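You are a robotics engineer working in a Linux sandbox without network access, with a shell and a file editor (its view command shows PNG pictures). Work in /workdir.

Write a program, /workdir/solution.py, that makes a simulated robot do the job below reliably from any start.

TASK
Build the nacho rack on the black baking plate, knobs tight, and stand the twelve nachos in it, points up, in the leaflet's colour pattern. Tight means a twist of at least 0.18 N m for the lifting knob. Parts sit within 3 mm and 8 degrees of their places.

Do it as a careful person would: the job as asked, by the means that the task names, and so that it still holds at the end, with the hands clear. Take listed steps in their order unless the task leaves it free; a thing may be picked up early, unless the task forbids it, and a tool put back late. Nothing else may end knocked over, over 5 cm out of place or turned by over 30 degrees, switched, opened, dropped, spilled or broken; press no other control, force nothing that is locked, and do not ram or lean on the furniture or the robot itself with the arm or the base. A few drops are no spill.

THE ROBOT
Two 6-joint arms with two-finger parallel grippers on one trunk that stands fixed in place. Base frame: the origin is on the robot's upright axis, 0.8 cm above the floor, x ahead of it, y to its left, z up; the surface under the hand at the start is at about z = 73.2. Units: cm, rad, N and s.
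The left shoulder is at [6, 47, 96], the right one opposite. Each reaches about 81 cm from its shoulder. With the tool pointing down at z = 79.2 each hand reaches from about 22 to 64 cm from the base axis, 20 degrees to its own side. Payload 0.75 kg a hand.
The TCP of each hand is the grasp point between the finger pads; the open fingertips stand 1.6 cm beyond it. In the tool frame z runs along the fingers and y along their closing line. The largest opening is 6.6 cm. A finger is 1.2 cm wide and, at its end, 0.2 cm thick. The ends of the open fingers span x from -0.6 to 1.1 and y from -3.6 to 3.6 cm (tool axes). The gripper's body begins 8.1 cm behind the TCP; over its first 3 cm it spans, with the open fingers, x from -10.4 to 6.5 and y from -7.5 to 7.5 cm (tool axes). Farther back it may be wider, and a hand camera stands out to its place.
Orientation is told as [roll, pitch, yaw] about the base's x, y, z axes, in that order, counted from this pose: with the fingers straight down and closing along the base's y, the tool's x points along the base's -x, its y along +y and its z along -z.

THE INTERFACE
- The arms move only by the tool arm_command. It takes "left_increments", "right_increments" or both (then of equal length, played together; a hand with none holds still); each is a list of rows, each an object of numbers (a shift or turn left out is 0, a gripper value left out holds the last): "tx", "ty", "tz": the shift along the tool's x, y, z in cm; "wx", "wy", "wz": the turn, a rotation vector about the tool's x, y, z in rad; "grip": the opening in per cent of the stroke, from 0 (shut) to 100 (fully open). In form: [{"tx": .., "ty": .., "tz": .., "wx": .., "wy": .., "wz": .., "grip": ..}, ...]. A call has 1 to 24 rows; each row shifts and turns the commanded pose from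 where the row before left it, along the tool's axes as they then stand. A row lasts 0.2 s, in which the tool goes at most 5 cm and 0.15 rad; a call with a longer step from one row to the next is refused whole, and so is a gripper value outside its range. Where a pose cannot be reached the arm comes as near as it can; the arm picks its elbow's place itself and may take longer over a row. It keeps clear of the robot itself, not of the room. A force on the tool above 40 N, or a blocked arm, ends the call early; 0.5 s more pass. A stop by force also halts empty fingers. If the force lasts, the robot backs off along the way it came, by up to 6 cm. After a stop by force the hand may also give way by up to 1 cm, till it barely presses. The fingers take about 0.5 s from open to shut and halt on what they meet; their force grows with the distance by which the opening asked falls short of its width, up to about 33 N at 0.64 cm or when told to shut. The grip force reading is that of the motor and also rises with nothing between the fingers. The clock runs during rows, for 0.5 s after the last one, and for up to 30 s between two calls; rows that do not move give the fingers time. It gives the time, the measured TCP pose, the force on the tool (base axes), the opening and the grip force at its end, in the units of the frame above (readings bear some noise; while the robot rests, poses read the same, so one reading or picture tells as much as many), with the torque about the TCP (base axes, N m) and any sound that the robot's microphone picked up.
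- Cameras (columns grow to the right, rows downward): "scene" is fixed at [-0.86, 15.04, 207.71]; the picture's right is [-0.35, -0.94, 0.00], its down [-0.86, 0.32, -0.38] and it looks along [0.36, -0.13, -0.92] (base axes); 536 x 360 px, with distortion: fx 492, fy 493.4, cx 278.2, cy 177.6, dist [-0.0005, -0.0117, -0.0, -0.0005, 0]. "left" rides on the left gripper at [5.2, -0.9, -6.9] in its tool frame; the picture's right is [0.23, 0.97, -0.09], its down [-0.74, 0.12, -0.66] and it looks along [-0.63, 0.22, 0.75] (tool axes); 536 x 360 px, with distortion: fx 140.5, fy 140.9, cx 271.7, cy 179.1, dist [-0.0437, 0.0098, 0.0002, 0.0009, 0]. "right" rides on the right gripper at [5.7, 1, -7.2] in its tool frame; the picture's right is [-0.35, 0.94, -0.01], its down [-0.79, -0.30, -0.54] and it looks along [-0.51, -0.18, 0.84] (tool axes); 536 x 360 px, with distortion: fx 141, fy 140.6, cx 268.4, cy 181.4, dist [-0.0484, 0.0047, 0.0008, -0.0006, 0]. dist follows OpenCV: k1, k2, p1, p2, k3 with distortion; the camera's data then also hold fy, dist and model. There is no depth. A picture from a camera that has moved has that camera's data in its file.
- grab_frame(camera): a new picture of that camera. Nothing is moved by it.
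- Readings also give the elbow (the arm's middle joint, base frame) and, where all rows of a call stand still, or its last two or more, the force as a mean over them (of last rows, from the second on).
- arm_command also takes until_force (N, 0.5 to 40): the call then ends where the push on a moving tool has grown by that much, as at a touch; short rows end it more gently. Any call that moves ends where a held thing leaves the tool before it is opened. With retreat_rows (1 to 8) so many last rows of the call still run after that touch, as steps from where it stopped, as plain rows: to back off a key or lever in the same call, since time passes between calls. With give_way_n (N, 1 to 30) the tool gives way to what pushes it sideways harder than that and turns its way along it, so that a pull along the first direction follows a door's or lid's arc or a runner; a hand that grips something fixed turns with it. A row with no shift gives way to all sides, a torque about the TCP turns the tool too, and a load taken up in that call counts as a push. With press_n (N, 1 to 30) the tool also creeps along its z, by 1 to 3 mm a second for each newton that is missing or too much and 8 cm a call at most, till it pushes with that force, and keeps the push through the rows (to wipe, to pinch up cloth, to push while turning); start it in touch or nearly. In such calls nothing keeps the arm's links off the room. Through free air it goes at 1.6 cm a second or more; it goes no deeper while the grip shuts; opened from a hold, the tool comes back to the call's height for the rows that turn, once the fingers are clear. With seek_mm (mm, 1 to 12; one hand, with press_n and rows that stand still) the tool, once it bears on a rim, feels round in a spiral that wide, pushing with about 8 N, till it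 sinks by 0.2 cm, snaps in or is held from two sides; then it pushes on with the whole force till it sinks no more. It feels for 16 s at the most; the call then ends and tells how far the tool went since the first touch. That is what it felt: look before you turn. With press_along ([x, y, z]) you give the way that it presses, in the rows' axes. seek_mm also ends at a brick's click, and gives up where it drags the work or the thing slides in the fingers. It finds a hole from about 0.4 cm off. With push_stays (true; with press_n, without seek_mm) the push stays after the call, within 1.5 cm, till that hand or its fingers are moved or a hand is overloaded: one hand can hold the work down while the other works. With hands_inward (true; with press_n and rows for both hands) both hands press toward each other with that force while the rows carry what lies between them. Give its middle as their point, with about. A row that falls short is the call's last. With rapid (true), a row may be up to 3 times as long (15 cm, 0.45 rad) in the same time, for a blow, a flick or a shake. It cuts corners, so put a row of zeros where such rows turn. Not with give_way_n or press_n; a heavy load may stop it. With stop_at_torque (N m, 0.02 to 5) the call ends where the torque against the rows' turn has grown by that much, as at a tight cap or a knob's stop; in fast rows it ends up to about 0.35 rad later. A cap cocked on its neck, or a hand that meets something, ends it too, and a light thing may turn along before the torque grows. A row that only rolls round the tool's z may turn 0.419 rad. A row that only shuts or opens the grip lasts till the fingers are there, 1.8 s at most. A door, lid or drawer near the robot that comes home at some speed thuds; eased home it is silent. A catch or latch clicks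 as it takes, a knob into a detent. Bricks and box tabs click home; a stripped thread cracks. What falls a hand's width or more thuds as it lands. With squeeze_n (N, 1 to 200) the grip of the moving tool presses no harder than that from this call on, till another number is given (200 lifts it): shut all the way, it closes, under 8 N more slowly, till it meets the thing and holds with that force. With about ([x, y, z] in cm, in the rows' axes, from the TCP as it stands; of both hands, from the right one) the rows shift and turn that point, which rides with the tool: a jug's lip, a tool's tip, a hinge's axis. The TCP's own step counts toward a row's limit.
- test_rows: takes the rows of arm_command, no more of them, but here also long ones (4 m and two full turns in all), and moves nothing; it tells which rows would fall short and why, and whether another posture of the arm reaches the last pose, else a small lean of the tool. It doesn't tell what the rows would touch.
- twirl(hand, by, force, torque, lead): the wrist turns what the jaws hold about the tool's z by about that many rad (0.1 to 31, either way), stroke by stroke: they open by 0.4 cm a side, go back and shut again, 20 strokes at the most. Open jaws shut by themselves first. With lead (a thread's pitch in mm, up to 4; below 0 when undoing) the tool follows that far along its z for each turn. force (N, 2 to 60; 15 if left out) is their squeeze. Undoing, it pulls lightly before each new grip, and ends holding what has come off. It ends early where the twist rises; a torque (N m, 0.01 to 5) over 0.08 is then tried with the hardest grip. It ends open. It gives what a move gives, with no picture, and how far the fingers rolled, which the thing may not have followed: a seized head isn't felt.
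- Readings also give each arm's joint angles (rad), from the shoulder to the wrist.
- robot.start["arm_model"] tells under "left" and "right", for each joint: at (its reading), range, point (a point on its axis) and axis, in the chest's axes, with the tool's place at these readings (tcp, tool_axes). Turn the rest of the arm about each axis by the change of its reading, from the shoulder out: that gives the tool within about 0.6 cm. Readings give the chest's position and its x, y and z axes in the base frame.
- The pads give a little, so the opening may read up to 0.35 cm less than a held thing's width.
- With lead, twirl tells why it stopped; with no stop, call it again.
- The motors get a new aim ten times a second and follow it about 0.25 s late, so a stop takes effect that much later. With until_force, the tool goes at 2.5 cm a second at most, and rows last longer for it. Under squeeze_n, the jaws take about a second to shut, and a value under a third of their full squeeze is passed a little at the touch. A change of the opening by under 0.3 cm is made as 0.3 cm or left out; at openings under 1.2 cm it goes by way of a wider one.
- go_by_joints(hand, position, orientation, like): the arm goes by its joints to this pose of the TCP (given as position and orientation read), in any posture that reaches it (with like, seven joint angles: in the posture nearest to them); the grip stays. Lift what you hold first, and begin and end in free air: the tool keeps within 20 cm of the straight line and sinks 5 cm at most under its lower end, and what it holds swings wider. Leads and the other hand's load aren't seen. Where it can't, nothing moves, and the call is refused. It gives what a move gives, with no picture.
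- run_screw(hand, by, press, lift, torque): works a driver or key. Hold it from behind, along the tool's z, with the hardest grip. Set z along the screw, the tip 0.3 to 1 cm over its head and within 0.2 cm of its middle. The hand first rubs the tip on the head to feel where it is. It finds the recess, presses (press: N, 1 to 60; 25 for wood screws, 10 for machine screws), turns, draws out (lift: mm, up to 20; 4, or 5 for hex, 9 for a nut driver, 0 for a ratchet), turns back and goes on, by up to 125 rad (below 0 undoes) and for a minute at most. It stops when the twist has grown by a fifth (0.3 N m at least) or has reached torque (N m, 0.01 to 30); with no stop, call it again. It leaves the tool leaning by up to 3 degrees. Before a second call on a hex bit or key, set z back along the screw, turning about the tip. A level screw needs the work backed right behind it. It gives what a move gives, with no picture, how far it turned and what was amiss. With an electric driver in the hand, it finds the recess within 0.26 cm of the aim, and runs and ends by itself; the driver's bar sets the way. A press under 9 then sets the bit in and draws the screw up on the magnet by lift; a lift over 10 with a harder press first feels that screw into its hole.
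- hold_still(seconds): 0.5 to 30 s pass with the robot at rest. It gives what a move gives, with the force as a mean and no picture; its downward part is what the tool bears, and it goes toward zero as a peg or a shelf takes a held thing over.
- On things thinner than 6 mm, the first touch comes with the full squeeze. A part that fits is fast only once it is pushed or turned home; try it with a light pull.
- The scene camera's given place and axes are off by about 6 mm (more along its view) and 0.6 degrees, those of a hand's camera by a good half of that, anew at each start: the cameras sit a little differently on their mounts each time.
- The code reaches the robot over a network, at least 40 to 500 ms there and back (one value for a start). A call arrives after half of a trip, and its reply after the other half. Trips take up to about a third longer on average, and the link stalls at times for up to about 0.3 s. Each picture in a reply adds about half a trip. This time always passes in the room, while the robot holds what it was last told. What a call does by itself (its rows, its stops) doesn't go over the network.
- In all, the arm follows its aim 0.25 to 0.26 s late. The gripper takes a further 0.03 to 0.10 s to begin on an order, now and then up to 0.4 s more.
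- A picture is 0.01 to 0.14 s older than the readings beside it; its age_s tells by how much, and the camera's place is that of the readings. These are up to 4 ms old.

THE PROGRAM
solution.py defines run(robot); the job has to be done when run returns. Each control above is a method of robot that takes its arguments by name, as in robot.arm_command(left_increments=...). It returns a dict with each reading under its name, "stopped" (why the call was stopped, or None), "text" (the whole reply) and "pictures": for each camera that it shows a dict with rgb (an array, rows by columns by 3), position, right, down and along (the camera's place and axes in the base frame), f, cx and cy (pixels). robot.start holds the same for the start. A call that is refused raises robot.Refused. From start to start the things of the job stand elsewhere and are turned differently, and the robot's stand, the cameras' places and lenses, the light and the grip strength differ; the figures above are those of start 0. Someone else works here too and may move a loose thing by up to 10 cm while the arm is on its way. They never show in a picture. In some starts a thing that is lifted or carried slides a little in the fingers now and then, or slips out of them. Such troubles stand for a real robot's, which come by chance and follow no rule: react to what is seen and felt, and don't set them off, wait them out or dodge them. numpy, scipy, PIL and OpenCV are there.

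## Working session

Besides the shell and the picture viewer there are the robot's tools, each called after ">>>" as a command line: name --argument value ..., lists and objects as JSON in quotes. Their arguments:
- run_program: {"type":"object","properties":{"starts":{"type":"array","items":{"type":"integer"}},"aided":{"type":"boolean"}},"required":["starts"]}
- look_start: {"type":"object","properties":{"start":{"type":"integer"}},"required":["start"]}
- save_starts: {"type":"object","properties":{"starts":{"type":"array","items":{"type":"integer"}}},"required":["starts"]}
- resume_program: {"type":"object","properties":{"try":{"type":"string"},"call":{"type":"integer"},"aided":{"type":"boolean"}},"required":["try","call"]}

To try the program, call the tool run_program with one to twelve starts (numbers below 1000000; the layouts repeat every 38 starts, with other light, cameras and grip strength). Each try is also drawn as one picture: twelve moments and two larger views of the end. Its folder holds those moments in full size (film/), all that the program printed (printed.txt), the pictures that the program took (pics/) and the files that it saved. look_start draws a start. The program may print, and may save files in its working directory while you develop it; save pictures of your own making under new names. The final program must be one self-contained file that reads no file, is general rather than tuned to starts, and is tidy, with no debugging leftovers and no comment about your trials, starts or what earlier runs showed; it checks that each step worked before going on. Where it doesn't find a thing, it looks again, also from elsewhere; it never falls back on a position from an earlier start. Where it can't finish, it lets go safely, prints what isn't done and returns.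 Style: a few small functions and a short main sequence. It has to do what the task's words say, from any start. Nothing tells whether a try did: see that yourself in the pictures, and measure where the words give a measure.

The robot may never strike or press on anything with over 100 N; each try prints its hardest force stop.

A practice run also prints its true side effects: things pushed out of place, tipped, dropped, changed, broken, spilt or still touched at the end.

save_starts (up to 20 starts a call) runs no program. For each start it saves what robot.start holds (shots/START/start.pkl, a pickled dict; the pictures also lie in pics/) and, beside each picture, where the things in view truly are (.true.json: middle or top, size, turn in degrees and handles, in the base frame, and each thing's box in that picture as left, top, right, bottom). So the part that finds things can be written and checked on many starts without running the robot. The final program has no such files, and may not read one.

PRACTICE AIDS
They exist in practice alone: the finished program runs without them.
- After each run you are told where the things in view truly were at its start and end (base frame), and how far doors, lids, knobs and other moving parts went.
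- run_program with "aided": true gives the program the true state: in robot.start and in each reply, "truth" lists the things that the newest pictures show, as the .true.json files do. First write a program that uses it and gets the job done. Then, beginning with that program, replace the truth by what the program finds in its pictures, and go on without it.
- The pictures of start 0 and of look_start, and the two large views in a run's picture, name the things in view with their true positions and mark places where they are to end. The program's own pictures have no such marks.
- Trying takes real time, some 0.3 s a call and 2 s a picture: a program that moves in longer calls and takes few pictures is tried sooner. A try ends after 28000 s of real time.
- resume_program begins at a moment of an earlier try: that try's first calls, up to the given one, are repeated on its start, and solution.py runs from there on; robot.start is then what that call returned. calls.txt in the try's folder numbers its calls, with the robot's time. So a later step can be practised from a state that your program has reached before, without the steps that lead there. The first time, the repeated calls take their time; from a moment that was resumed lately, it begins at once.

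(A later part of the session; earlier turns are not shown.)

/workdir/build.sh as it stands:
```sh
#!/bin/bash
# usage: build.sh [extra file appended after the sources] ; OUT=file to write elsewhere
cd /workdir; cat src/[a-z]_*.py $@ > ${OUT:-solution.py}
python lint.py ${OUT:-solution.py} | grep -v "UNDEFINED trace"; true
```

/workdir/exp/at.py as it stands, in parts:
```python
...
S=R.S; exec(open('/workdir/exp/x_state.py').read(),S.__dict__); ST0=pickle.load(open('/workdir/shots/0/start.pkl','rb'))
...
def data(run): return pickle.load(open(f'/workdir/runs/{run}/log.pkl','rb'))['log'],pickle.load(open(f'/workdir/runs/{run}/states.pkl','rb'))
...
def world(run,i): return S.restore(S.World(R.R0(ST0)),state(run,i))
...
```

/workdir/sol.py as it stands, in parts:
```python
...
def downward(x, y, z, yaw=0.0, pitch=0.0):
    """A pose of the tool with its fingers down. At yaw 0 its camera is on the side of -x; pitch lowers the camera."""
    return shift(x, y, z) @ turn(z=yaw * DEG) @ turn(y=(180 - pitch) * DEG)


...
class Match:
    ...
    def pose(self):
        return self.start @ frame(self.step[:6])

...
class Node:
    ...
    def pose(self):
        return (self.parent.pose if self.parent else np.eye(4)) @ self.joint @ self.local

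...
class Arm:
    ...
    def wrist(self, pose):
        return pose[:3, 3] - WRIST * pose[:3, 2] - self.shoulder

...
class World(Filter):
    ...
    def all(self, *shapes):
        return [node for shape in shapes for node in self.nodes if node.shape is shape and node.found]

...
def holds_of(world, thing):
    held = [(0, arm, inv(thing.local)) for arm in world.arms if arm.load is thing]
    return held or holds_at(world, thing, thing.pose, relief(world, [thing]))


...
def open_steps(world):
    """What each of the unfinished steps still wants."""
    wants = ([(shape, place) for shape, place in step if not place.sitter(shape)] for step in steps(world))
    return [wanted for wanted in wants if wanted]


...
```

```bash
cd /workdir && cat src/j_skills.py
```

```text
# ---------------------------------------------------------------- carrying things

# Upward forces, friction included, at which the hand counts as touching and as pressing.
LIGHT, FIRM = 5, 8
# The twist to be read, in N m: well over what is asked, and nearer to it each time that the pads slip first.
TIGHT = 0.33, 0.29, 0.25, 0.21, 0.18


def hop(arm, goal):
    """Takes the tool to a pose, high enough for the hand and its load to pass over everything."""
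    start, points, load = arm.tool.pose, hand_points(arm.width), arm.load
    if load:
        points = np.vstack([points, apply(inv(start), load.points)])
    heights = cv2.dilate(relief(arm.world), np.ones((11, 11))) + 2
    way = [start] + arm.line(arm.angles(start), arm.angles(goal), 2)
    low = max(pose[2, 3] - clearance(heights, apply(pose, points)) for pose in way)
    rise = [shift(z=low - start[2, 3]) @ start] if low > start[2, 3] + 0.3 else []
    arm.move(*rise, shift(z=max(low - goal[2, 3], 2)) @ goal, goal)


def offset(pose, goal):
    """How far a frame is up a goal's z axis, and the step that would put it squarely on that axis."""
    above = (inv(goal) @ pose)[2, 3]
    return above, step_of(inv(pose) @ goal @ shift(z=above))


def close_in(arm, pose, goal, lever, tolerance, watched):
    """Brings a frame that rides with the tool down onto a goal in ever shorter steps; both are given by functions.

    Tells how far above and how far off to the side it ended, with a turn counted at the given lever.
    """
    for count in range(18):
        if count in (0, 2):
            check_present(arm, *watched)
        above, error = offset(pose(), goal())
        off = np.hypot(error[0], abs(error[1]) + lever * abs(error[5]))
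        trace("close", above, off, error, arm.force)
        if above < (0.12 if off < tolerance else -0.08):
            break
        before = arm.angles(arm.reading)
        sink(arm, pose(), 0.7 * error, np.clip(above - 1.3, np.clip(0.6 * above, 0.03, 0.4), 0.7 if off > 0.4 else 1.5), lever)
        if arm.force @ goal()[:3, 2] > FIRM:
            return offset(pose(), goal())[0], off
        arm.anchor(before)
    return above, off


def sink(arm, pose, step, drop, lever):
    arm.nudge(pose, step - np.r_[0, 0, drop, 0, 0, 0], np.array([50, 50, 33, 80, 80 + 5 * lever, 50 * lever]))


def check_present(arm, *things):
    """Looks, and objects if one of the things is plainly not where it was."""
    things = [thing for thing in things if thing.shape in COLOURS]
    view = arm.world.look(arm, *things)
    for thing in things:
        match = view.matches.get(thing)
        trace("  see", thing.shape.name, match and (match.count, match.share, match.quality, match.doubt))
        enough = 0.3 if thing.shape not in NACHOS else 0.15 * (thing.parent is arm.world.table)
        if match and match.count and match.share > 0.25 and match.quality < enough:
            raise Trouble(f"the {thing.shape.name} is not where it was")


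def grips(arm, thing, grasp):
    width = thickness(thing, grasp)
    return max(0.05, width - 0.45) < arm.width < width + 0.5


def check_grip(arm, thing):
    if not grips(arm, thing, inv(thing.local)):
        raise Trouble(f"the {thing.shape.name} is not in the {arm.name} hand")


def reach_for(arm, thing, grasp):
    """Brings the tool to a pose on a thing: from as nearly above as its closing line allows, or head on to the other hand."""
    up = (0, 0, -1) if thing.held else (thing.pose @ grasp)[2, :3]
    lead = turn(y=np.arctan2(up[0], up[2]))

    def over(*heights):
        return [thing.pose @ grasp @ lead @ shift(z=height) @ inv(lead) for height in heights]

    arm.move(*over(12, HOVER)) if thing.held else hop(arm, *over(HOVER))
    for _ in range(3):
        if close_in(arm, lambda: arm.tool.pose @ lead, lambda: thing.pose @ grasp @ lead, 2, 0.2, [thing, thing.parent])[0] < 0.6:
            return
        arm.move(*over(HOVER + 1.5, HOVER), pace=1.0)
    raise Trouble(f"the {arm.name} hand does not get down to the {thing.shape.name}")


def touch_down(arm):
    """Lowers the fingertips by a few millimetres more, or till they touch."""
    for _ in range(4):
        if arm.force[2] < LIGHT:
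            sink(arm, arm.tool.pose, np.zeros(6), -0.16, 2)
            trace("touch", arm.tool.pose[2, 3] - arm.world.level, arm.force)


def take(arm, thing, grasp):
    arm.grip(opening(thing, grasp))
    reach_for(arm, thing, grasp)
    if by_edges(thing, grasp):
        touch_down(arm)
    arm.grip(0, squeeze_n=7 if by_edges(thing, grasp) else 200)
    slip = step_of(inv(arm.tool.pose) @ thing.pose @ grasp) * (1, 0, 1, 0, 1, 0)
    trace("grip", arm.width, slip)
    if thing.held and not grips(arm, thing, grasp):
        raise Trouble(f"the {arm.name} hand has missed the {thing.shape.name}")
    thing.put(arm.tool, frame(slip) @ inv(squared(thing, grasp)), IN_HAND)
    check_grip(arm, thing)


def lower(arm, thing, place, lever):
    """Goes on down till the thing is home or bears on something, and tells whether it has gone in."""
    for _ in range(16):
        above, error = offset(place.foot(thing), place.pose)
        entered = above < place.depth * thing.size - 0.45
        trace("lower", above, error, arm.force)
        if above < 0.08 or arm.force[2] > (FIRM if entered else LIGHT):
            break
        sink(arm, place.foot(thing), 0.7 * error, min(above + 0.05, 0.5 if entered else 0.3), lever)
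    return -0.35 < above < (0.75 if thing.shape is KNOB else 0.35) and abs(error[1]) < 0.5


def feel_in(arm):
    """Rubs the held thing round on the rim of its place till it sinks in."""
    down = (-arm.tool.pose[2, :3]).tolist()
    reply = arm.send([{}] * 3, press_n=6, seek_mm=4, press_along=down)
    arm.command = arm.reading
    trace("seek", reply["stopped"], arm.force)


def set_down(arm, thing, place):
    """Lowers the held thing onto a place, and lifts it for a new try where it does not go in."""
    lever = 0.5 if thing.shape is KNOB else max(2, thing.shape.radius - 1)
    watched = [thing, place.parent] if place.depth else []
    entry = shift(z=place.depth * thing.size + 0.2)

    def over(*heights):
        return [place.pose @ entry @ shift(z=height) @ place.way_round @ inv(thing.local) for height in heights]

    hop(arm, *over(2))
    for _ in range(4):
        check_grip(arm, thing)
        _, off = close_in(arm, lambda: place.foot(thing), lambda: place.pose @ entry, lever, 0.08 if place.depth else 1, watched)
        if not suits(inv(thing.local), thing.shape, place):
            raise Trouble(f"the {thing.shape.name} has shifted in the hand")
        if off < 0.2 or not place.depth:
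            if lower(arm, thing, place, lever) or not place.depth:
                return
            feel_in(arm)
            check_present(arm, *watched)
            if lower(arm, thing, place, lever):
                return
        arm.move(*over(3, 1.6), pace=1.0)
    raise Trouble(f"the {thing.shape.name} does not go into its place")


def twist(arm, plate):
    """Twists a seated knob bit by bit with the hardest grip, unless the plate turns along. Tells the twist that it bears."""
    arm.grip(0, squeeze_n=200)
    start, twists = plate.pose, collections.deque([0] * 4, 4)
    for _ in range(12):
        if np.mean(twists) < TIGHT[0] and abs(yaw_of(inv(start) @ plate.pose)) < 0.1:
            arm.roll(0.12, 0.045, rests=2)
            twists.append(arm.moment[2])
            trace("twist", "%.3f" % arm.rolled, arm.moment, arm.force, arm.width)
            if twists[-1] > 0.2:
                arm.world.look(arm, plate)
    return np.mean(twists)


def tighten(arm, knob, place):
    """Runs the held knob down its stud stroke by stroke, with a grip that slips before the thread can strip."""
    height, wanted = norm(knob.local[:3, 3]), iter(TIGHT)
    for stroke in range(18):
        arm.grip(0, squeeze_n=16)
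        stopped = arm.roll(2.6 - arm.rolled, 0.4, ahead=0.08, stop_at_torque=0.1)
        trace("stroke", bool(stopped), arm.rolled, arm.moment, arm.force, arm.width, step_of(inv(place.pose) @ arm.tool.pose)[:3])
        check_grip(arm, knob)
        seated = stopped and knob.pose[2, 3] < place.pose[2, 3] + 0.3
        if seated and arm.rolled < 1.4 and twist(arm, place.parent) >= next(wanted, TIGHT[-1]):
            return
        if stopped or not stroke:
            arm.ease()
        arm.grip(3.8)
        knob.put(place.parent, shift(z=0.2) @ place.seat, spread(0.02, 0.3, 0.3, 0))
        place.parent.loosen(PLAY_LYING / 50)
        arm.roll(-2.85 - arm.rolled, 0.41)
        check_present(arm, knob, place.parent)
        error = apply(knob.pose, (0, 0, height)) - arm.tool.pose[:3, 3]
        trace("knob", step_of(inv(place.pose) @ knob.pose), error)
        if norm(error) > 0.15:
            arm.world.drive({arm: [shift(*error) @ arm.command]})
    raise Trouble("a knob does not get tight")


def let_go(arm, thing, place):
    arm.ease()
    arm.grip(opening(thing, inv(thing.local)))
    if place.depth:
        thing.put(place.parent, place.seat, IN_SLOT if thing.shape in NACHOS else spread(0.03, 0.03, 0.1, 0.2))
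        place.parent.loosen(PLAY_LYING / 50)
    else:
        lay_on_table(thing, place.foot(thing), 0.12, place.way_round)
    thing.fitted = thing.shape in NACHOS and place.depth > 0
    arm.move(shift(z=HOVER) @ arm.tool.pose, pace=1.0)
    check_present(arm, thing, thing.parent)
    trace("left", place.miss(thing), step_of(inv(place.pose) @ thing.pose))
    if place.depth and place.miss(thing) < 0.25:
        thing.fit(place.parent, place.seat)


def lay_on_table(thing, foot, doubt, way_round=np.eye(4)):
    """Notes that a thing lies on the table under an upright frame, within a share of its usual play."""
    thing.put(thing.world.table, shift(*foot[:2, 3]) @ turn(z=yaw_of(foot)) @ way_round, np.zeros(6))
    thing.loosen(doubt * thing.world.play(thing))


def make_way(world, *working):
    for arm in world.arms:
        if arm not in working and norm(arm.tool.pose[:3, 3] - rest_pose(world, arm)[:3, 3]) > 5:
            hop(arm, rest_pose(world, arm))


def pass_over(giver, thing):
    """Hands a thing to the other hand, which takes it by its top."""
    _, pose, grasp = meeting(giver, thing, inv(thing.local))
    if pose is None:
        raise Trouble(f"the {thing.shape.name} cannot be handed over")
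    width = opening(thing, inv(thing.local))
    hop(giver, pose @ inv(thing.local))
    check_present(giver, thing)
    take(giver.other, thing, grasp)
    giver.grip(width)
    giver.move(giver.tool.pose @ shift(z=-4), pace=1.0)
    check_present(giver, thing)
    giver.move(giver.tool.pose @ shift(z=-8))
    make_way(giver.world, giver.other)


def show(arm):
    """Holds a nacho up for the other hand's camera, which sees its face, and tells whether that has found it."""
    world, nacho = arm.world, arm.load
    make_way(world, arm)
    hop(arm, downward(36, 8 * arm.side, world.level + 15))
    arm.other.grip(6.6)
    hop(arm.other, downward(36, -6 * arm.side, world.level + 17, 90 * arm.side, 45))
    nacho.loosen(world.play(nacho))
    match = world.look(arm.other, nacho).matches[nacho]
    trace("shown", match.quality, match.share, match.step[:6])
    make_way(world, arm)
    return match.sound


def carry(world, way):
    _, thing, arm, grasp, place = way
    trace("CARRY", thing.shape.name, thing.pose[:3, 3], "to", place and place.pose[:3, 3], arm.name, way[0], grasp[:3, 3], grasp[:3, 2])
    make_way(world, arm)
    if not thing.held:
        take(arm, thing, grasp)
    on_stud = thing.shape is KNOB and place and place.depth
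    if not (on_stud and place.miss(thing) < 1):
        if arm.tool.pose[2, 3] < world.level + 10:
            arm.move(shift(z=HOVER) @ arm.tool.pose, pace=1.0)
        if not place:
            return pass_over(arm, thing)
        set_down(arm, thing, place)
    if on_stud:
        tighten(arm, thing, place)
    let_go(arm, thing, place)


def back_off(world):
    """Frees the hands of whatever they do not carry, and draws them clear of the work and of each other."""
    for arm in sorted(world.arms, key=lambda arm: bool(arm.load)):
        load = arm.load
        if load and not grips(arm, load, inv(load.local)):
            load.lose()
        elif load and load.shape is KNOB and world.plate.distance(load.pose[:3, 3]) < 0.1:
            load.put(world.plate, inv(world.plate.pose) @ load.pose, np.zeros(6))
        if not arm.load:
            arm.grip(arm.width + 1.2 * arm.squeezing)
        if arm.tool.pose[2, 3] < world.level + 12:
            arm.move(shift(z=6) @ arm.tool.pose, pace=1.0)
        elif norm((arm.tool.pose - arm.other.tool.pose)[:3, 3]) < 15:
            arm.move(arm.tool.pose @ shift(z=-9), pace=1.0)


def clear_hands(world):
    """Lays down what the hands carry, except for a nacho whose place in the fingers can be made out."""
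    for arm in world.arms:
        if arm.load and not (arm.load.shape in NACHOS and arm.width < 1 and show(arm)):
            lay_aside(world, arm.load)
    make_way(world)
    for arm in world.arms:
        if not arm.load:
            arm.grip(6.6)


def lay_aside(world, thing, kept_free=np.False_):
    way = way_aside(world, thing, kept_free)
    if way.cost < np.inf:
        carry(world, way)
```

```bash
cd /workdir && cat src/k_slide.py && cat src/e_arm.py
```

```text
# ---------------------------------------------------------------- bringing the plate and the boards within reach

def between(start, end, count):
    """Poses on the way between two that differ by a shift and a turn about the upright."""
    way, angle = end[:3, 3] - start[:3, 3], yaw_of(end @ inv(start))
    return [shift(*(start[:3, 3] + share * way)) @ turn(z=share * angle) @ shift(*-start[:3, 3]) @ start
            for share in np.linspace(0, 1, count + 1)[1:]]


def swept(thing, goal, margin):
    """The cells that a thing passes over as it slides to a goal."""
    corners = thing.shape.bodies[0] * thing.size
    corners = corners + np.sign(corners) * (margin, margin, 0)
    cells = np.transpose(cells_of(np.vstack([apply(pose, corners) for pose in [thing.pose] + between(thing.pose, goal, 2)])))
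    return cv2.fillConvexPoly(np.zeros(CELLS.shape[:2], np.uint8), cv2.convexHull(np.int32(cells[:, ::-1])), 1) > 0


def wrist_gaps(world, poses, lean):
    """For each arm and each of some upright poses: how far out the wrist is when the hand leans in their plane."""
    wrists = np.array(poses) @ [(WRIST * np.sin(lean), -WRIST * np.sin(lean)), (0, 0), (22, 22), (1, 1)]
    return np.array([norm(wrists[:, :3] - arm.shoulder[:, None], axis=1).min(1) for arm in world.arms])


def berths(world, thing, unreach, movable=()):
    """Poses to slide a thing to, best first: within reach, on the table, and with little in the way."""
    room = cv2.distanceTransform(np.uint8(relief(world, [thing, *thing.parts, *movable]) < world.level + 0.1), cv2.DIST_L2, 3) * CELL
    inland = cv2.distanceTransform(world.surface, cv2.DIST_L2, 3) * CELL
    border, start, found = thing.shape.skins[0][::2] * thing.size, thing.pose, []
    loose = [(0.7, cells_of(other.points[::9])) for other in movable]
    loose += [(20, cells_of(nacho.points)) for nacho in world.all(*NACHOS) if nacho.parent is world.table]
    goals = [(shift(x, y) @ start @ turn(z=yaw * DEG), np.hypot(x, y) / 12 + abs(yaw) / 25)
             for x, y, yaw in grid(np.arange(-24, 7, 1.5), range(-16, 17, 2), range(-30, 31, 15))]
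    for cost, goal in sorted(((cost + unreach(goal), goal) for goal, cost in goals), key=cost_of)[:500]:
        squeeze = [(1 - room[cells_of(apply(pose, border))]).clip(0) ** 2 for pose in between(start, goal, 6)]
        lane = swept(thing, goal, 1.2)
        cost += 0.15 * np.sum(squeeze) + 0.3 * (inland[cells_of(apply(goal, border))] < 0.5).sum()
        found.append((cost + sum(price * lane[cells].any() for price, cells in loose), goal))
    return [goal for _, goal in sorted(found, key=cost_of)]


def best_handle(arm, thing, goal, handles, heights, width):
    """Of pairs of a cost and a pose on a thing, the one that is easiest for an arm all the way to a goal."""
    best = np.inf, None
    for cost, handle in handles:
        rolls = []
        for pose in (thing.pose, goal):
            if cost < best[0]:
                cost += strain(arm, pose @ handle, heights, width)
                rolls.append(arm.angles(pose @ handle)[5])
        if cost < best[0] and np.ptp(rolls) < 2:
            best = cost, handle
    return best


def clear_lane(world, thing, goal):
    """Lays aside the small parts that a sliding thing would meet."""
    lane = swept(thing, goal, 1.2)
    for other in world.all(KNOB, BAR, RAIL):
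        if other.parent is world.table and lane[cells_of(other.points)].any():
            lay_aside(world, other, lane)


def plate_handles(world, goal, width):
    """For each arm a pose on a post or knob, one at each end of the plate."""
    plate, choices = world.plate, []
    heights = relief(world, [plate] + [part for part in plate.parts if part.shape is KNOB])
    for arm, x in itertools.product(world.arms, (-END, END)):
        stacked = sum(part.shape in (BAR, KNOB) and part.local[0, 3] * x > 0 for part in plate.parts)
        for y in [0] if stacked else (ROWS[0], 0, ROWS[3]):
            spot = np.multiply((x, y, 2.0 + 1.3 * stacked), plate.size)
            handles = [((pitch / 40) ** 2 + abs(y) / 10, grasp_at(*spot, yaw * arm.side - yaw_of(plate.pose) / DEG, pitch))
                       for pitch, yaw in grid((0, 20, 30, 40, 50), range(-90, -19, 15))]
            cost, handle = best_handle(arm, plate, goal, handles, heights, width)
            choices.append((cost - 0.1 * arm.side * apply(plate.pose, spot)[1], arm, x, handle))
    pairs = [(a[0] + b[0], {a[1]: a[3], b[1]: b[3]}) for a, b in itertools.combinations(choices, 2)
             if a[1] is not b[1] and a[2] != b[2]]
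    cost, handles = min(pairs, key=cost_of)
    if cost == np.inf:
        raise Trouble("the plate is out of reach")
    return handles


def draw_plate(world, plate, goal):
    """Takes the plate with both hands and draws it over the table."""
    width = 4.2 if any(part.shape is KNOB for part in plate.parts) else 2.0
    handles = plate_handles(world, goal, width)
    for arm, handle in handles.items():
        arm.grip(width)
        reach_for(arm, plate, handle)
    for arm in handles:
        arm.grip(0, squeeze_n=200)
        trace("post", arm.width)
        if arm.width < 0.2:
            raise Trouble(f"the {arm.name} hand has missed the plate's post")
    way = between(plate.pose, goal, 2)
    attempt(world, lambda _: world.drive({arm: arm.route([pose @ handle for pose in way], 0.7) for arm, handle in handles.items()}))
    trace("drawn", [(arm.force, step_of(inv(goal) @ arm.tool.pose @ inv(handle))) for arm, handle in handles.items()])
    lay_on_table(plate, np.average([arm.tool.pose @ inv(handle) for arm, handle in handles.items()], axis=0,
                                   weights=[arm.width + 0.01 for arm in handles]), 0.5)
    world.drive({arm: arm.route([arm.tool.pose], 1) for arm in handles})
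    for arm in handles:
        arm.grip(width + 0.5)
    world.drive({arm: arm.route([shift(z=9) @ arm.tool.pose], 2) for arm in handles})
    for arm in handles:
        arm.grip(6.6)
        check_present(arm, plate)


def fetch_plate(world):
    """Brings the plate to where the hands reach all its slots."""
    plate = world.plate
    slots = np.array([place.seat for _, place in nacho_places(world)])

    def unreach(pose):
        gaps = wrist_gaps(world, pose @ slots, 30 * DEG)
        too_far, too_near = (gaps.min(0) - 56).clip(0).sum(), (28 - (pose @ slots)[:, 0, 3]).clip(0).sum()
        return 0.25 * (gaps - 58).clip(0, 1.5).sum() + 2 * (too_far + too_near) + 3 * max(gaps.max(0).min() - 57, 0)

    for _ in range(5):
        goal = berths(world, plate, unreach, [thing for thing in world.all(RAIL, BAR, KNOB) if thing.parent is world.table])[0]
        trace("PLATE", plate.pose[:3, 3], goal[:3, 3], yaw_of(goal) / DEG, unreach(plate.pose), unreach(goal))
        if unreach(plate.pose) < unreach(goal) + 2.5:
            return
        clear_lane(world, plate, goal)
        draw_plate(world, plate, goal)


def slide(world, thing, goal):
    """Presses the corners of both fingertips on a flat thing and slides it over the table."""
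    here, there, top = relief(world), relief(world, [thing, *thing.parts]), 2 * thing.shape.middle[2] * thing.size
    hand, tips = hand_points(4.6), grid([0.8], (-2.3, 2.3), [2])
    handles = [((pitch / 30) ** 2 + np.hypot(x, y) / 2, downward(x, y, top + 0.2, yaw, pitch) @ shift(-0.8, 0, -1.53))
               for x, y, yaw, pitch in grid((-3, 0, 3), (-2, 0, 2), range(0, 360, 30), (15, 30))]
    handles = sorted(((cost, handle) for cost, handle in handles if clearance(here, apply(thing.pose @ handle, hand)) > 0
                      and thing.distance(apply(thing.pose @ handle, tips)).max() < 0), key=cost_of)
    (cost, handle), arm = min(((best_handle(arm, thing, goal, handles, there, 4.6), arm) for arm in world.arms),
                              key=lambda choice: choice[0][0])
    if cost == np.inf:
        raise Trouble(f"a {thing.shape.name} is out of reach")
    trace("SLIDE", thing.pose[:3, 3], goal[:3, 3], yaw_of(goal @ inv(thing.pose)) / DEG, cost, handle[:3])
    make_way(world, arm)
    arm.grip(4.6)
    reach_for(arm, thing, handle)
    press = dict(press_n=5, press_along=(-arm.tool.pose[2, :3]).tolist())
    lead = shift(*(goal - thing.pose)[:2, 3] * 1.3 / max(1, norm((goal - thing.pose)[:2, 3])))
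    way = arm.route([pose @ handle for pose in between(thing.pose, lead @ goal, 2)], 0.9)
    world.drive({arm: [arm.command] * 4 + way}, **press)
    trace("slid", arm.force, step_of(inv(goal) @ arm.tool.pose @ inv(handle)))
    lay_on_table(thing, arm.tool.pose @ inv(handle), 1)
    arm.move(shift(z=9) @ arm.tool.pose, pace=1.5)
    check_present(arm, thing)
    trace("slid to", step_of(inv(goal) @ thing.pose))


def fetch_strip(world, strip):
    """Slides a rail or bar to where it can be gripped, mostly lengthwise so that it does not roll."""
    def unreach(pose):
        along, across = abs(inv(strip.pose) @ pose)[:2, 3]
        return max(25 - pose[0, 3], 0) + max(wrist_gaps(world, [pose], 0).min() - 57, 0) + max(across - 0.6 * along, 0)

    slide(world, strip, berths(world, strip, unreach)[0])


def fetch_board(world, board):
    """Slides a board nearer if any of its nachos is out of reach."""
    slots = np.array([nacho.local for nacho in board.parts])

    def unreach(pose):
        return ((wrist_gaps(world, pose @ slots, 25 * DEG).min(0) - 57.5).clip(0) ** 2).sum()

    if len(slots) and wrist_gaps(world, board.pose @ slots, 25 * DEG).min(0).max() > 58.7:
        goal = berths(world, board, unreach)[0]
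        if unreach(goal) < unreach(board.pose) - 0.5:
            world.homes.setdefault(board, board.pose)
            slide(world, board, goal)


def strayed_boards(world):
    """The boards that are still away from where they stood, the last moved first."""
    return [board for board, home in list(world.homes.items())[::-1] if board.found
            and (norm((board.pose - home)[:2, 3]) > 3 or abs(np.sin(yaw_of(board.pose @ inv(home)))) > 0.33)]


# ---------------------------------------------------------------- the arms

UPPER_ARM, FOREARM, WRIST = (5.955, 0, 30), 30, 19.97
STRETCH, SHOULDER_STOP = 60.3, 1.212
PLATFORM = 17.1, 84.8  # The arms keep clear of their platform, out to this x and up to this z.
BACKLASH, SAG = np.array([2, 14, 6, 3, 3, 3]) / 1000, np.array([0, 10, 0, 0, 0, 0]) / 1000
JOINT_AXES, RELUCTANCE = (5, 4, 4, 5, 4, 5), (100, 50, 200, 100, 70, 70)
LEAST_TURN = np.array([1, 1.5, 3, 2, 2, 2]) / 1000
WOBBLE = spread(0.04, 0.04, 0.12, 0.12)


class Arm:
    """An arm's chain of frames, each with its estimated error, and its last readings."""

    def __init__(self, world, name, start):
        self.world, self.name, self.side = world, name, 1 if name == "left" else -1
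        self.shoulder = np.array([6, 47 * self.side, 96.0])
        self.reading = self.command = self.told_pose(start)
        self.mount = inv(self.reading) @ camera_pose(start["pictures"][name])
        self.gain = np.float32(1)
        self.links = [world.add(None, shift(*self.shoulder), (0.6, 0.3, 0.3, 0.001, 0.001, 0.001))]
        for axis, doubt in zip(JOINT_AXES, (0.6, 0.6, 0.6, 1.5, 1.5, 3)):
            self.links.append(world.add(self.links[-1], np.eye(4), np.eye(6)[axis] * doubt * DEG))
        self.tool = world.add(self.links[-1], np.eye(4), WOBBLE, PALM)
        self.tool.joint = shift(z=WRIST)
        self.camera = world.add(self.tool, self.mount, spread(0.3, 0.3, 0.4, 0.4))
        self.fingers = [world.add(self.tool, np.eye(4), (0, 0.02, 0, 0, 0, 0), FINGERS[side]) for side in (1, -1)]
        self.read(start)

    def told_pose(self, reply):
        pose = shift(*reply[self.name + "_position"])
        pose[:3, :3] = Rotation.from_euler("xyz", reply[self.name + "_orientation"]).as_matrix() * (-1, 1, -1)
        return pose

    def read(self, reply):
        self.force, self.moment = (np.array(reply[self.name + key]) for key in ("_ft_force", "_moment"))
        self.squeezing = reply[self.name + "_gripper_force"] > 5
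        self.stand(self.told_pose(reply), reply[self.name + "_width"])

    def stand(self, reading, width):
        """Sets the chain to a reading. The tool's own small error is renewed the more, the farther it has moved."""
        kept = np.exp(-norm(step_of(inv(self.reading) @ reading) / (40, 40, 40, 2, 2, 2)))
        self.tool.local = frame(step_of(self.tool.local) * kept)
        self.tool.fade(np.full(6, kept), WOBBLE * np.sqrt(1 - kept ** 2))
        self.reading, self.width = reading, width
        for link, joint in zip(self.links[1:], self.joint_frames(self.angles(reading))):
            link.joint = joint
        for finger, side in zip(self.fingers, (1, -1)):
            finger.joint = shift(y=side * width / 2)

    @staticmethod
    def joint_frames(q):
        return (turn(z=q[0]), turn(y=q[1]), shift(*UPPER_ARM) @ turn(y=q[2]),
                shift(z=FOREARM) @ turn(z=q[3]), turn(y=q[4]), turn(z=q[5]))

    def pose_of(self, angles):
        return np.linalg.multi_dot([shift(*self.shoulder), *self.joint_frames(angles), shift(z=WRIST)])

    def wrist(self, pose):
        return pose[:3, 3] - WRIST * pose[:3, 2] - self.shoulder

    def angles(self, pose):
        """The joint angles that give a pose, or that stretch toward it."""
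        x, y, z = wrist = self.wrist(pose)
        upper, crook = norm(UPPER_ARM), np.arctan2(UPPER_ARM[0], UPPER_ARM[2])
        far = min(norm(wrist), upper + FOREARM - 0.05)
        rise = np.arccos((upper ** 2 + far ** 2 - FOREARM ** 2) / (2 * upper * far))
        bend = np.arccos((far ** 2 - upper ** 2 - FOREARM ** 2) / (2 * upper * FOREARM))
        q = np.arctan2(y, x), np.arctan2(np.hypot(x, y), z) - rise - crook, bend + crook
        m = (turn(z=q[0]) @ turn(y=q[1] + q[2])).T @ pose
        return np.r_[q, np.arctan2(m[1, 2], m[0, 2]), np.arccos(m[2, 2]), np.arctan2(m[2, 1], -m[2, 0])]

    def angles_for(self, pose):
        """The joint readings at which the tool truly has a pose."""
        angles = self.angles(pose)
        for _ in range(3):
            chain = [joint @ link.local for joint, link in zip(self.joint_frames(angles), self.links[1:])]
            true = np.linalg.multi_dot([self.links[0].pose, *chain, self.tool.joint @ self.tool.local])
            angles = self.angles(self.pose_of(angles) @ inv(true) @ pose)
        return angles

    @property
    def load(self):
        return next((thing for thing in self.world.things if thing.parent is self.tool), None)

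    @property
    def other(self):
        return self.world.arms[self.side > 0]

    @property
    def rolled(self):
        return self.angles(self.reading)[5]

    @property
    def slack(self):
        """How far each joint's command is ahead of the joint."""
        return self.angles(self.command) + SAG - self.angles(self.reading)

    def line(self, start, end, pace):
        """Poses on the straight way between two postures, with the wrist turning as its joints allow."""
        a, b = self.pose_of(start)[:3, 3], self.pose_of(end)[:3, 3]
        for count in itertools.count(int(norm(b - a) / pace) + 1):
            poses = [self.pose_of(angles) for angles in np.linspace(start, end, count + 1)]
            for pose, point in zip(poses, np.linspace(a, b, count + 1)):
                pose[:3, 3] = point
            if all(norm(step_of(inv(p) @ q)[3:]) < 0.145 for p, q in zip(poses, poses[1:])):
                return poses[1:]

    def reachable(self, pose):
        """The nearest pose, turned the same way, that neither the stretched arm nor the shoulder's stop rules out."""
        wrist = self.wrist(pose)
        angles = self.angles(shift(*wrist * min(0, STRETCH / norm(wrist) - 1)) @ pose)
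        angles[1] = min(angles[1], SHOULDER_STOP)
        return shift(*self.wrist(self.pose_of(angles)) - wrist) @ pose

    def rows(self, path):
        path = [self.reachable(pose) for pose in path]
        steps = [step_of(inv(a) @ b) for a, b in zip([self.command] + path, path)]
        self.command = path[-1]
        return [dict(zip(("tx", "ty", "tz", "wx", "wy", "wz"), step.round(6).tolist())) for step in steps]

    def route(self, poses, pace):
        """The commands that take the tool through true poses, with each joint's backlash taken up first."""
        stops = [self.angles(self.reading)] + [self.angles_for(pose) for pose in poses]
        slack, path = self.slack.clip(-BACKLASH, BACKLASH), []
        for start, end in zip(stops, stops[1:]):
            slack = np.where(abs(end - start) > 0.0005, np.sign(end - start) * BACKLASH, slack)
            path += self.line(self.angles((path or [self.command])[-1]), start + slack - SAG, 4)
            path += self.line(start + slack - SAG, end + slack - SAG, pace)
        return path + path[-1:]

    def anchor(self, before):
        """Joints that have turned freely have their backlash taken up, which tells where the command now stands."""
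        after = self.angles(self.reading)
        slack = np.where(abs(after - before) > 0.0035, np.sign(after - before), self.slack).clip(-BACKLASH, BACKLASH)
        self.command = self.pose_of(after + slack - SAG)

    def move(self, *poses, pace=4.0):
        before = self.angles_for(poses[-2]) if len(poses) > 1 else self.angles(self.reading)
        self.world.drive({self: self.route(poses, pace)})
        self.anchor(before)

    def ease(self):
        """Takes the command back to where the arm is, so that it presses on nothing."""
        end = self.angles(self.reading) + self.slack.clip(-BACKLASH / 2, BACKLASH / 2) - SAG
        self.world.drive({self: self.line(self.angles(self.command), end, 4)})

    def send(self, rows, **options):
        return self.world.call(self.world.robot.arm_command, **{self.name + "_increments": rows}, **options)

    def roll(self, angle, step, ahead=0.0, rests=0, **options):
        """Turns the tool about its own axis, and tells whether that was stopped."""
        count = int(abs(angle) / step) + 1
        stopped = self.send([{"wz": float(angle / count), "tz": ahead / count}] * count + [{}] * rests, **options)["stopped"]
        self.command = self.reading if stopped else self.command @ shift(z=ahead) @ turn(z=angle)
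        return stopped

    def nudge(self, at, step, sharpness):
        """Moves a frame that rides with the tool by a small step. The shoulder, which sticks most, only sinks."""
        rows = self.tool.lever(at)
        rates = np.stack([rows[:, link.span][:, axis] for link, axis in zip(self.links[1:], JOINT_AXES)], 1)
        system = np.vstack([rates * sharpness[:, None], np.diag(RELUCTANCE)])
        way = np.linalg.lstsq(system, np.r_[step * sharpness, np.zeros(6)], rcond=None)[0]
        way[1] = max(way[1], 0)
        way /= max(1, abs(way).max() / 0.1)
        sense = np.sign(way) * (abs(way) > LEAST_TURN)
        way += sense * np.maximum(0.6 * BACKLASH - sense * self.slack, 0)
        start = self.angles(self.command)
        self.world.drive({self: self.line(start, start + way, 1.5)})

    def grip(self, width, **options):
        self.send([{"grip": float(np.clip(width / 0.066, 0, 100))}], **options)
```

```bash
cd /workdir && cat exp/at.py exp/x_main.py exp/tt.sh; grep -n "CARRY\|TROUBLE\|SLIDE" runs/032_start9/trace.txt | head -30
```

```text
# helpers: world of the current sol.py at a stored state of a run
import sys; sys.path[:0]=['/workdir/exp','/workdir']
import pickle,zlib,functools,numpy as np,cv2
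import replay as R; from rp import dec
S=R.S; exec(open('/workdir/exp/x_state.py').read(),S.__dict__); ST0=pickle.load(open('/workdir/shots/0/start.pkl','rb'))
@functools.lru_cache(1)
def data(run): return pickle.load(open(f'/workdir/runs/{run}/log.pkl','rb'))['log'],pickle.load(open(f'/workdir/runs/{run}/states.pkl','rb'))
def state(run,i): return pickle.loads(zlib.decompress(data(run)[1][i][1]))
def world(run,i): return S.restore(S.World(R.R0(ST0)),state(run,i))
def view(W,run,i):
    n,kw,r=data(run)[0][i-1]; arm=W.arms[kw['camera']=='right']; return S.View(arm,dec(r)['pictures'][arm.name])
def surveys(run):
    L,T=data(run); out=[]
    for i in sorted(T):
        if T[i][0]=='look_round':
            if out and i-out[-1][-1]<=3 and len(out[-1])<(28 if run<"023" else 32): out[-1].append(i)
            else: out.append([i])
    return out
def survey_views(run,idx,W=None):
    W=W or world(run,idx[0]); L=data(run)[0]; V=[]
    for i in idx:
        r=next(r for n,k,r in L[i-1::-1] if n!='grab_frame')
        for a in W.arms: a.read(r)
        V.append(view(W,run,i))
    return W,V
import pickle, time, traceback, zlib, sys
np.set_printoptions(precision=2,suppress=True,linewidth=200)
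CAP=2600
class Cap(Exception): pass
def export(W):
    N=W.nodes
    return dict(scale=W.scale,cov=np.float64(W.covariance),maps=(getattr(W,'surface',None),W.hills),arms=[{k:getattr(a,k) for k in('mount','gain','command','reading','width')} for a in W.arms],homes={N.index(b):h for b,h in getattr(W,'homes',{}).items()},
      nodes=[(n.shape and n.shape.name,N.index(n.parent) if n.parent else None,n.local,n.span,n.fitted) for n in N])
STATES={}; _shoot=World.shoot
def shoot(W,arm):
    if isinstance(W.robot,Spy): STATES[len(W.robot.log)+1]=(sys._getframe(1+(sys._getframe(2).f_code.co_name=='look_closely')).f_code.co_name,zlib.compress(pickle.dumps(export(W)),1))
    return _shoot(W,arm)
World.shoot=shoot
class Spy:
    def __init__(s,r): s.r=r; s.start=r.start; s.Refused=r.Refused; s.log=[]; s.t=0; s.calls=0
    def __getattr__(s,name):
        def f(**kw):
            if s.t>CAP: raise Cap
            out=getattr(s.r,name)(**kw); s.t=out.get('time_s',s.t); rec=dict(out)
            if rec.get('pictures'): rec['pictures']={k:dict(p,rgb=cv2.imencode('.png',p['rgb'])[1]) for k,p in rec['pictures'].items()}
            s.log.append((name,kw,rec))
            odd=[l for l in out.get('text','').split('\n') if 'sound' in l.lower() or 'out of reach' in l]
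            if out.get('stopped') or odd: trace('!!',out.get('stopped'),odd)
            return out
        return f
LINES=[]; SPY=[None]
def fmt(a):
    if isinstance(a,(float,np.floating)): return '%.2f'%a
    if isinstance(a,(tuple,list)): return '('+' '.join(map(fmt,a))+')'
    if isinstance(a,np.ndarray) and a.shape==(6,): a=a*[1,1,1,1/DEG,1/DEG,1/DEG]
    if isinstance(a,np.ndarray): return '['+' '.join('%.2f'%x for x in a.ravel())+']'
    return str(a)
def trace(*a):
    s=SPY[0]; LINES.append('%d t%.0f '%((len(s.log),s.t) if s else (0,0))+' '.join(map(fmt,a)))
job=run
def run(robot):
    robot=SPY[0]=Spy(robot); t0=time.process_time()
    try: job(robot)
    except Exception as e: trace(traceback.format_exc()); print('EXC',repr(e)[:200])
    finally:
        print('calls',len(robot.log),'t %.0f cpu %.0f'%(robot.t,time.process_time()-t0))
        open('trace.txt','w').write('\n'.join(LINES)+'\n'); pickle.dump(dict(start=dict(robot.start),log=robot.log),open('log.pkl','wb')); pickle.dump(STATES,open('states.pkl','wb'))
#!/bin/bash
# tt.sh RUN lo hi [grep -v pattern]
awk -v a=$2 -v b=$3 '$1>=a && $1<=b' /workdir/runs/$1/trace.txt | grep -v "${4:-confirm\|  slot\|racked}" | sed 's/; the commanded pose.*//' | cut -c1-170
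38:48 t64 CARRY rail [35.97 3.72 73.10] to [44.00 -18.00 73.10] right 0.67 [3.00 -0.00 2.03] [-0.00 0.00 -1.00]
82:103 t128 CARRY rail [27.62 16.71 73.13] to [37.34 9.56 73.84] left 0.17 [-0.00 0.00 2.03] [0.00 0.00 -1.00]
114:135 t160 CARRY rail [30.67 23.32 73.13] to [41.18 9.80 73.85] left 0.19 [-0.00 0.00 2.03] [0.00 0.00 -1.00]
150:167 t195 CARRY rail [30.82 -11.58 73.13] to [45.07 10.05 73.84] left 0.42 [-2.91 0.00 2.15] [0.17 0.00 -0.98]
193:204 t235 CARRY rail [43.90 -18.06 73.13] to [48.91 10.41 73.85] left 4.91 [-9.27 0.00 2.24] [0.50 0.00 -0.87]
230:238 t285 CARRY bar [33.31 42.37 73.13] to [41.59 20.09 75.48] left 0.17 [-0.00 0.00 1.73] [0.00 0.00 -1.00]
265:269 t321 CARRY bar [37.63 -18.15 73.15] to [43.91 0.04 75.50] right 0.43 [2.41 -0.00 1.85] [-0.17 0.00 -0.98]
296:300 t353 CARRY knob [35.85 29.17 73.15] to [41.61 20.19 76.32] left 0.14 [-0.00 -0.00 2.33] [0.00 0.00 -1.00]
364:379 t471 TROUBLE no knob can be brought to its place
371:427 t544 TROUBLE no knob can be brought to its place
378:473 t616 TROUBLE no knob can be brought to its place
385:519 t688 TROUBLE no knob can be brought to its place
392:565 t759 TROUBLE no knob can be brought to its place
399:611 t831 TROUBLE no knob can be brought to its place
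406:657 t902 TROUBLE no knob can be brought to its place
413:703 t974 TROUBLE no knob can be brought to its place
420:749 t1044 TROUBLE no knob can be brought to its place
427:795 t1116 TROUBLE no knob can be brought to its place
434:841 t1186 TROUBLE no knob can be brought to its place
441:887 t1257 TROUBLE no knob can be brought to its place
448:933 t1328 TROUBLE no knob can be brought to its place
455:979 t1399 TROUBLE no knob can be brought to its place
462:1025 t1469 TROUBLE no knob can be brought to its place
```

```bash
cd /workdir && OUT=sol.py ./build.sh && cat > /tmp/k9.py <<'E'
import sys; sys.path[:0]=['/workdir/exp']
from at import *
np.set_printoptions(precision=2,suppress=True)
for run,k in (('032_start9',379),('032_start9',427),('032_start32',385)):
    T=data(run)[1]; i=max(j for j in T if j<=k); W=world(run,i); print(run,i,'level',W.level)
    for t in W.all(S.KNOB):
        print('knob',t.pose[:3,3],t.parent.shape and t.parent.shape.name,t.fitted,t.upright)
        if not t.fitted:
            H=S.holds_of(W,t); print(len(H)); 
            for c,a,g in H[:8]: print('  ',round(c,2),a.name,g[:3,3],(t.pose@g)[:3,2])
            for a in W.arms: print(a.name,np.linalg.norm(a.wrist(t.pose@S.downward(0,0,2.3))))
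    for s,p in S.open_steps(W)[0]: print(s.name,p.pose[:3,3],[np.linalg.norm(a.wrist(p.pose@S.downward(0,0,2.3))) for a in W.arms])
E
python /tmp/k9.py; exp/tt.sh 032_start32 360 440 | grep -v "close\|see\|lower" | head -30
```

```text
032_start9 379 level 73.14581557905365
knob [ 66.65 -18.14  73.15] None False True
13
   1.15 right [ 0.13 -0.23  2.54] [ 0.42  0.27 -0.87]
   1.27 right [-0.   -0.27  2.54] [ 0.5   0.03 -0.87]
   1.52 right [-0.   -0.73  2.2 ] [ 0.5   0.03 -0.87]
   1.55 right [ 0.37 -0.64  2.2 ] [ 0.42  0.27 -0.87]
   2.12 right [-0.   -0.44  2.51] [ 0.64  0.03 -0.77]
   2.14 right [ 0.38 -0.22  2.51] [ 0.29  0.57 -0.77]
   2.23 right [ 0.74 -0.42  2.07] [ 0.29  0.57 -0.77]
   2.37 right [ 0.4  -0.23  3.09] [ 0.35  0.68 -0.64]
left 89.00595639577776
right 67.16358030374954
knob [41.57 20.14 76.3 ] plate False True
60
   0.14 left [-0.   -0.    2.33] [ 0. -0. -1.]
   0.14 left [-0.   -0.    2.33] [ 0. -0. -1.]
   0.17 left [-0.   -0.    2.33] [ 0.  0. -1.]
   0.17 left [-0.    0.    2.33] [ 0. -0. -1.]
   0.22 left [ 0.   -0.    2.33] [ 0.  0. -1.]
   0.23 left [-0.    0.    2.33] [-0. -0. -1.]
   0.25 left [0.38 0.22 2.33] [-0.1   0.14 -0.98]
   0.25 left [0.22 0.38 2.33] [-0.16  0.07 -0.98]
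left 44.640279319259456
right 76.02616272825101
knob [41.57 20.14 76.3 ] [np.float64(44.640279319259456), np.float64(76.02616272825101)]
knob [43.81  0.1  76.3 ] [np.float64(60.29830217882412), np.float64(60.44828599071536)]
032_start9 426 level 73.14673053607383
knob [ 66.64 -18.14  73.15] None False True
13
   1.15 right [ 0.13 -0.23  2.54] [ 0.42  0.27 -0.87]
   1.27 right [-0.   -0.27  2.54] [ 0.5   0.03 -0.87]
   1.52 right [-0.   -0.73  2.2 ] [ 0.5   0.03 -0.87]
   1.55 right [ 0.37 -0.64  2.2 ] [ 0.42  0.27 -0.87]
   2.12 right [-0.   -0.44  2.51] [ 0.64  0.03 -0.77]
   2.14 right [ 0.38 -0.22  2.51] [ 0.29  0.57 -0.77]
   2.23 right [ 0.74 -0.42  2.07] [ 0.29  0.57 -0.77]
   2.37 right [ 0.4  -0.23  3.09] [ 0.35  0.68 -0.64]
left 89.0032522055694
right 67.1629341208011
knob [41.59 20.16 76.3 ] plate True True
knob [43.79  0.11 76.3 ] [np.float64(60.27497158077333), np.float64(60.445630972246065)]
032_start32 385 level 73.64792883869539
knob [ 55.08 -38.34  73.65] None False True
60
   0.14 right [-0.   -0.    2.33] [ 0.  0. -1.]
   0.15 right [ 0.   -0.    2.33] [ 0.  0. -1.]
   0.16 right [-0.   -0.    2.33] [ 0. -0. -1.]
   0.19 right [ 0.   -0.    2.33] [ 0.  0. -1.]
   0.2 right [-0.   -0.    2.33] [ 0. -0. -1.]
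   0.25 right [0.   0.09 2.45] [ 0.17  0.01 -0.98]
   0.25 right [0.   0.44 2.33] [-0.17 -0.01 -0.98]
   0.26 right [ 0.   -0.    2.33] [-0.  0. -1.]
left 98.44510373745027
right 49.83461793020513
knob [ 40.1  -17.85  76.84] plate False True
61
   0.14 right [ 0.   -0.    2.33] [ 0.  0. -1.]
   0.15 right [ 0.   -0.    2.33] [ 0.  0. -1.]
   0.16 right [ 0.   -0.    2.33] [ 0.  0. -1.]
   0.19 right [0.   0.   2.33] [-0.  0. -1.]
   0.2 right [-0.   -0.    2.33] [ 0. -0. -1.]
   0.25 right [-0.08  0.05  2.45] [ 0.15  0.09 -0.98]
   0.25 right [0.   0.   2.33] [-0.  0. -1.]
   0.25 right [-0.38  0.22  2.33] [-0.15 -0.09 -0.98]
left 73.33492498648612
right 44.96674643378606
knob [49.32  0.33 76.84] [np.float64(63.74940674822805), np.float64(64.23820887054156)]
knob [ 40.1  -17.85  76.84] [np.float64(73.33492498648612), np.float64(44.96674643378606)]
362 t579 !! stopped in row 14 (right hand): the torque grew by the amount asked
362 t579 stroke True 1.84 [-0.21 0.06 -0.20] [0.70 0.40 0.00] 2.43 [0.21 -0.03 2.27]
366 t585 knob [-0.00 0.00 0.20 0.00 0.00 0.00] [-0.06 0.10 0.21]
369 t590 !! stopped in row 2 (right hand): the torque grew by the amount asked
369 t590 stroke True -2.80 [-0.02 -0.14 -0.14] [-2.00 -1.40 0.50] 2.46 [0.09 -0.02 2.24]
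371 t594 twist -2.724 [0.06 0.09 0.16] [2.20 0.80 -0.30] 2.45
372 t596 twist -2.604 [0.18 -0.09 0.21] [-0.50 -1.10 -0.40] 2.45
374 t598 twist -2.494 [0.29 -0.10 0.27] [-3.20 -1.60 0.30] 2.45
376 t601 twist -2.375 [0.14 -0.12 0.29] [-2.20 -2.30 -0.70] 2.45
378 t604 twist -2.270 [0.45 -0.15 0.45] [-3.60 -1.60 0.30] 2.45
380 t607 twist -2.150 [0.17 -0.15 0.46] [-2.90 -1.70 0.00] 2.44
385 t613 left 0.01 [0.00 -0.01 -0.01 0.01 -0.00 0.00]
385 t613 TROUBLE no knob can be brought to its place
433 t707 FOUND (1 2 4 2 2 4 4 4) 1.03 0
433 t707 PLATE [44.69 -8.72 73.64] [35.69 -4.72 73.64] -101.72 3.81 0.42
```

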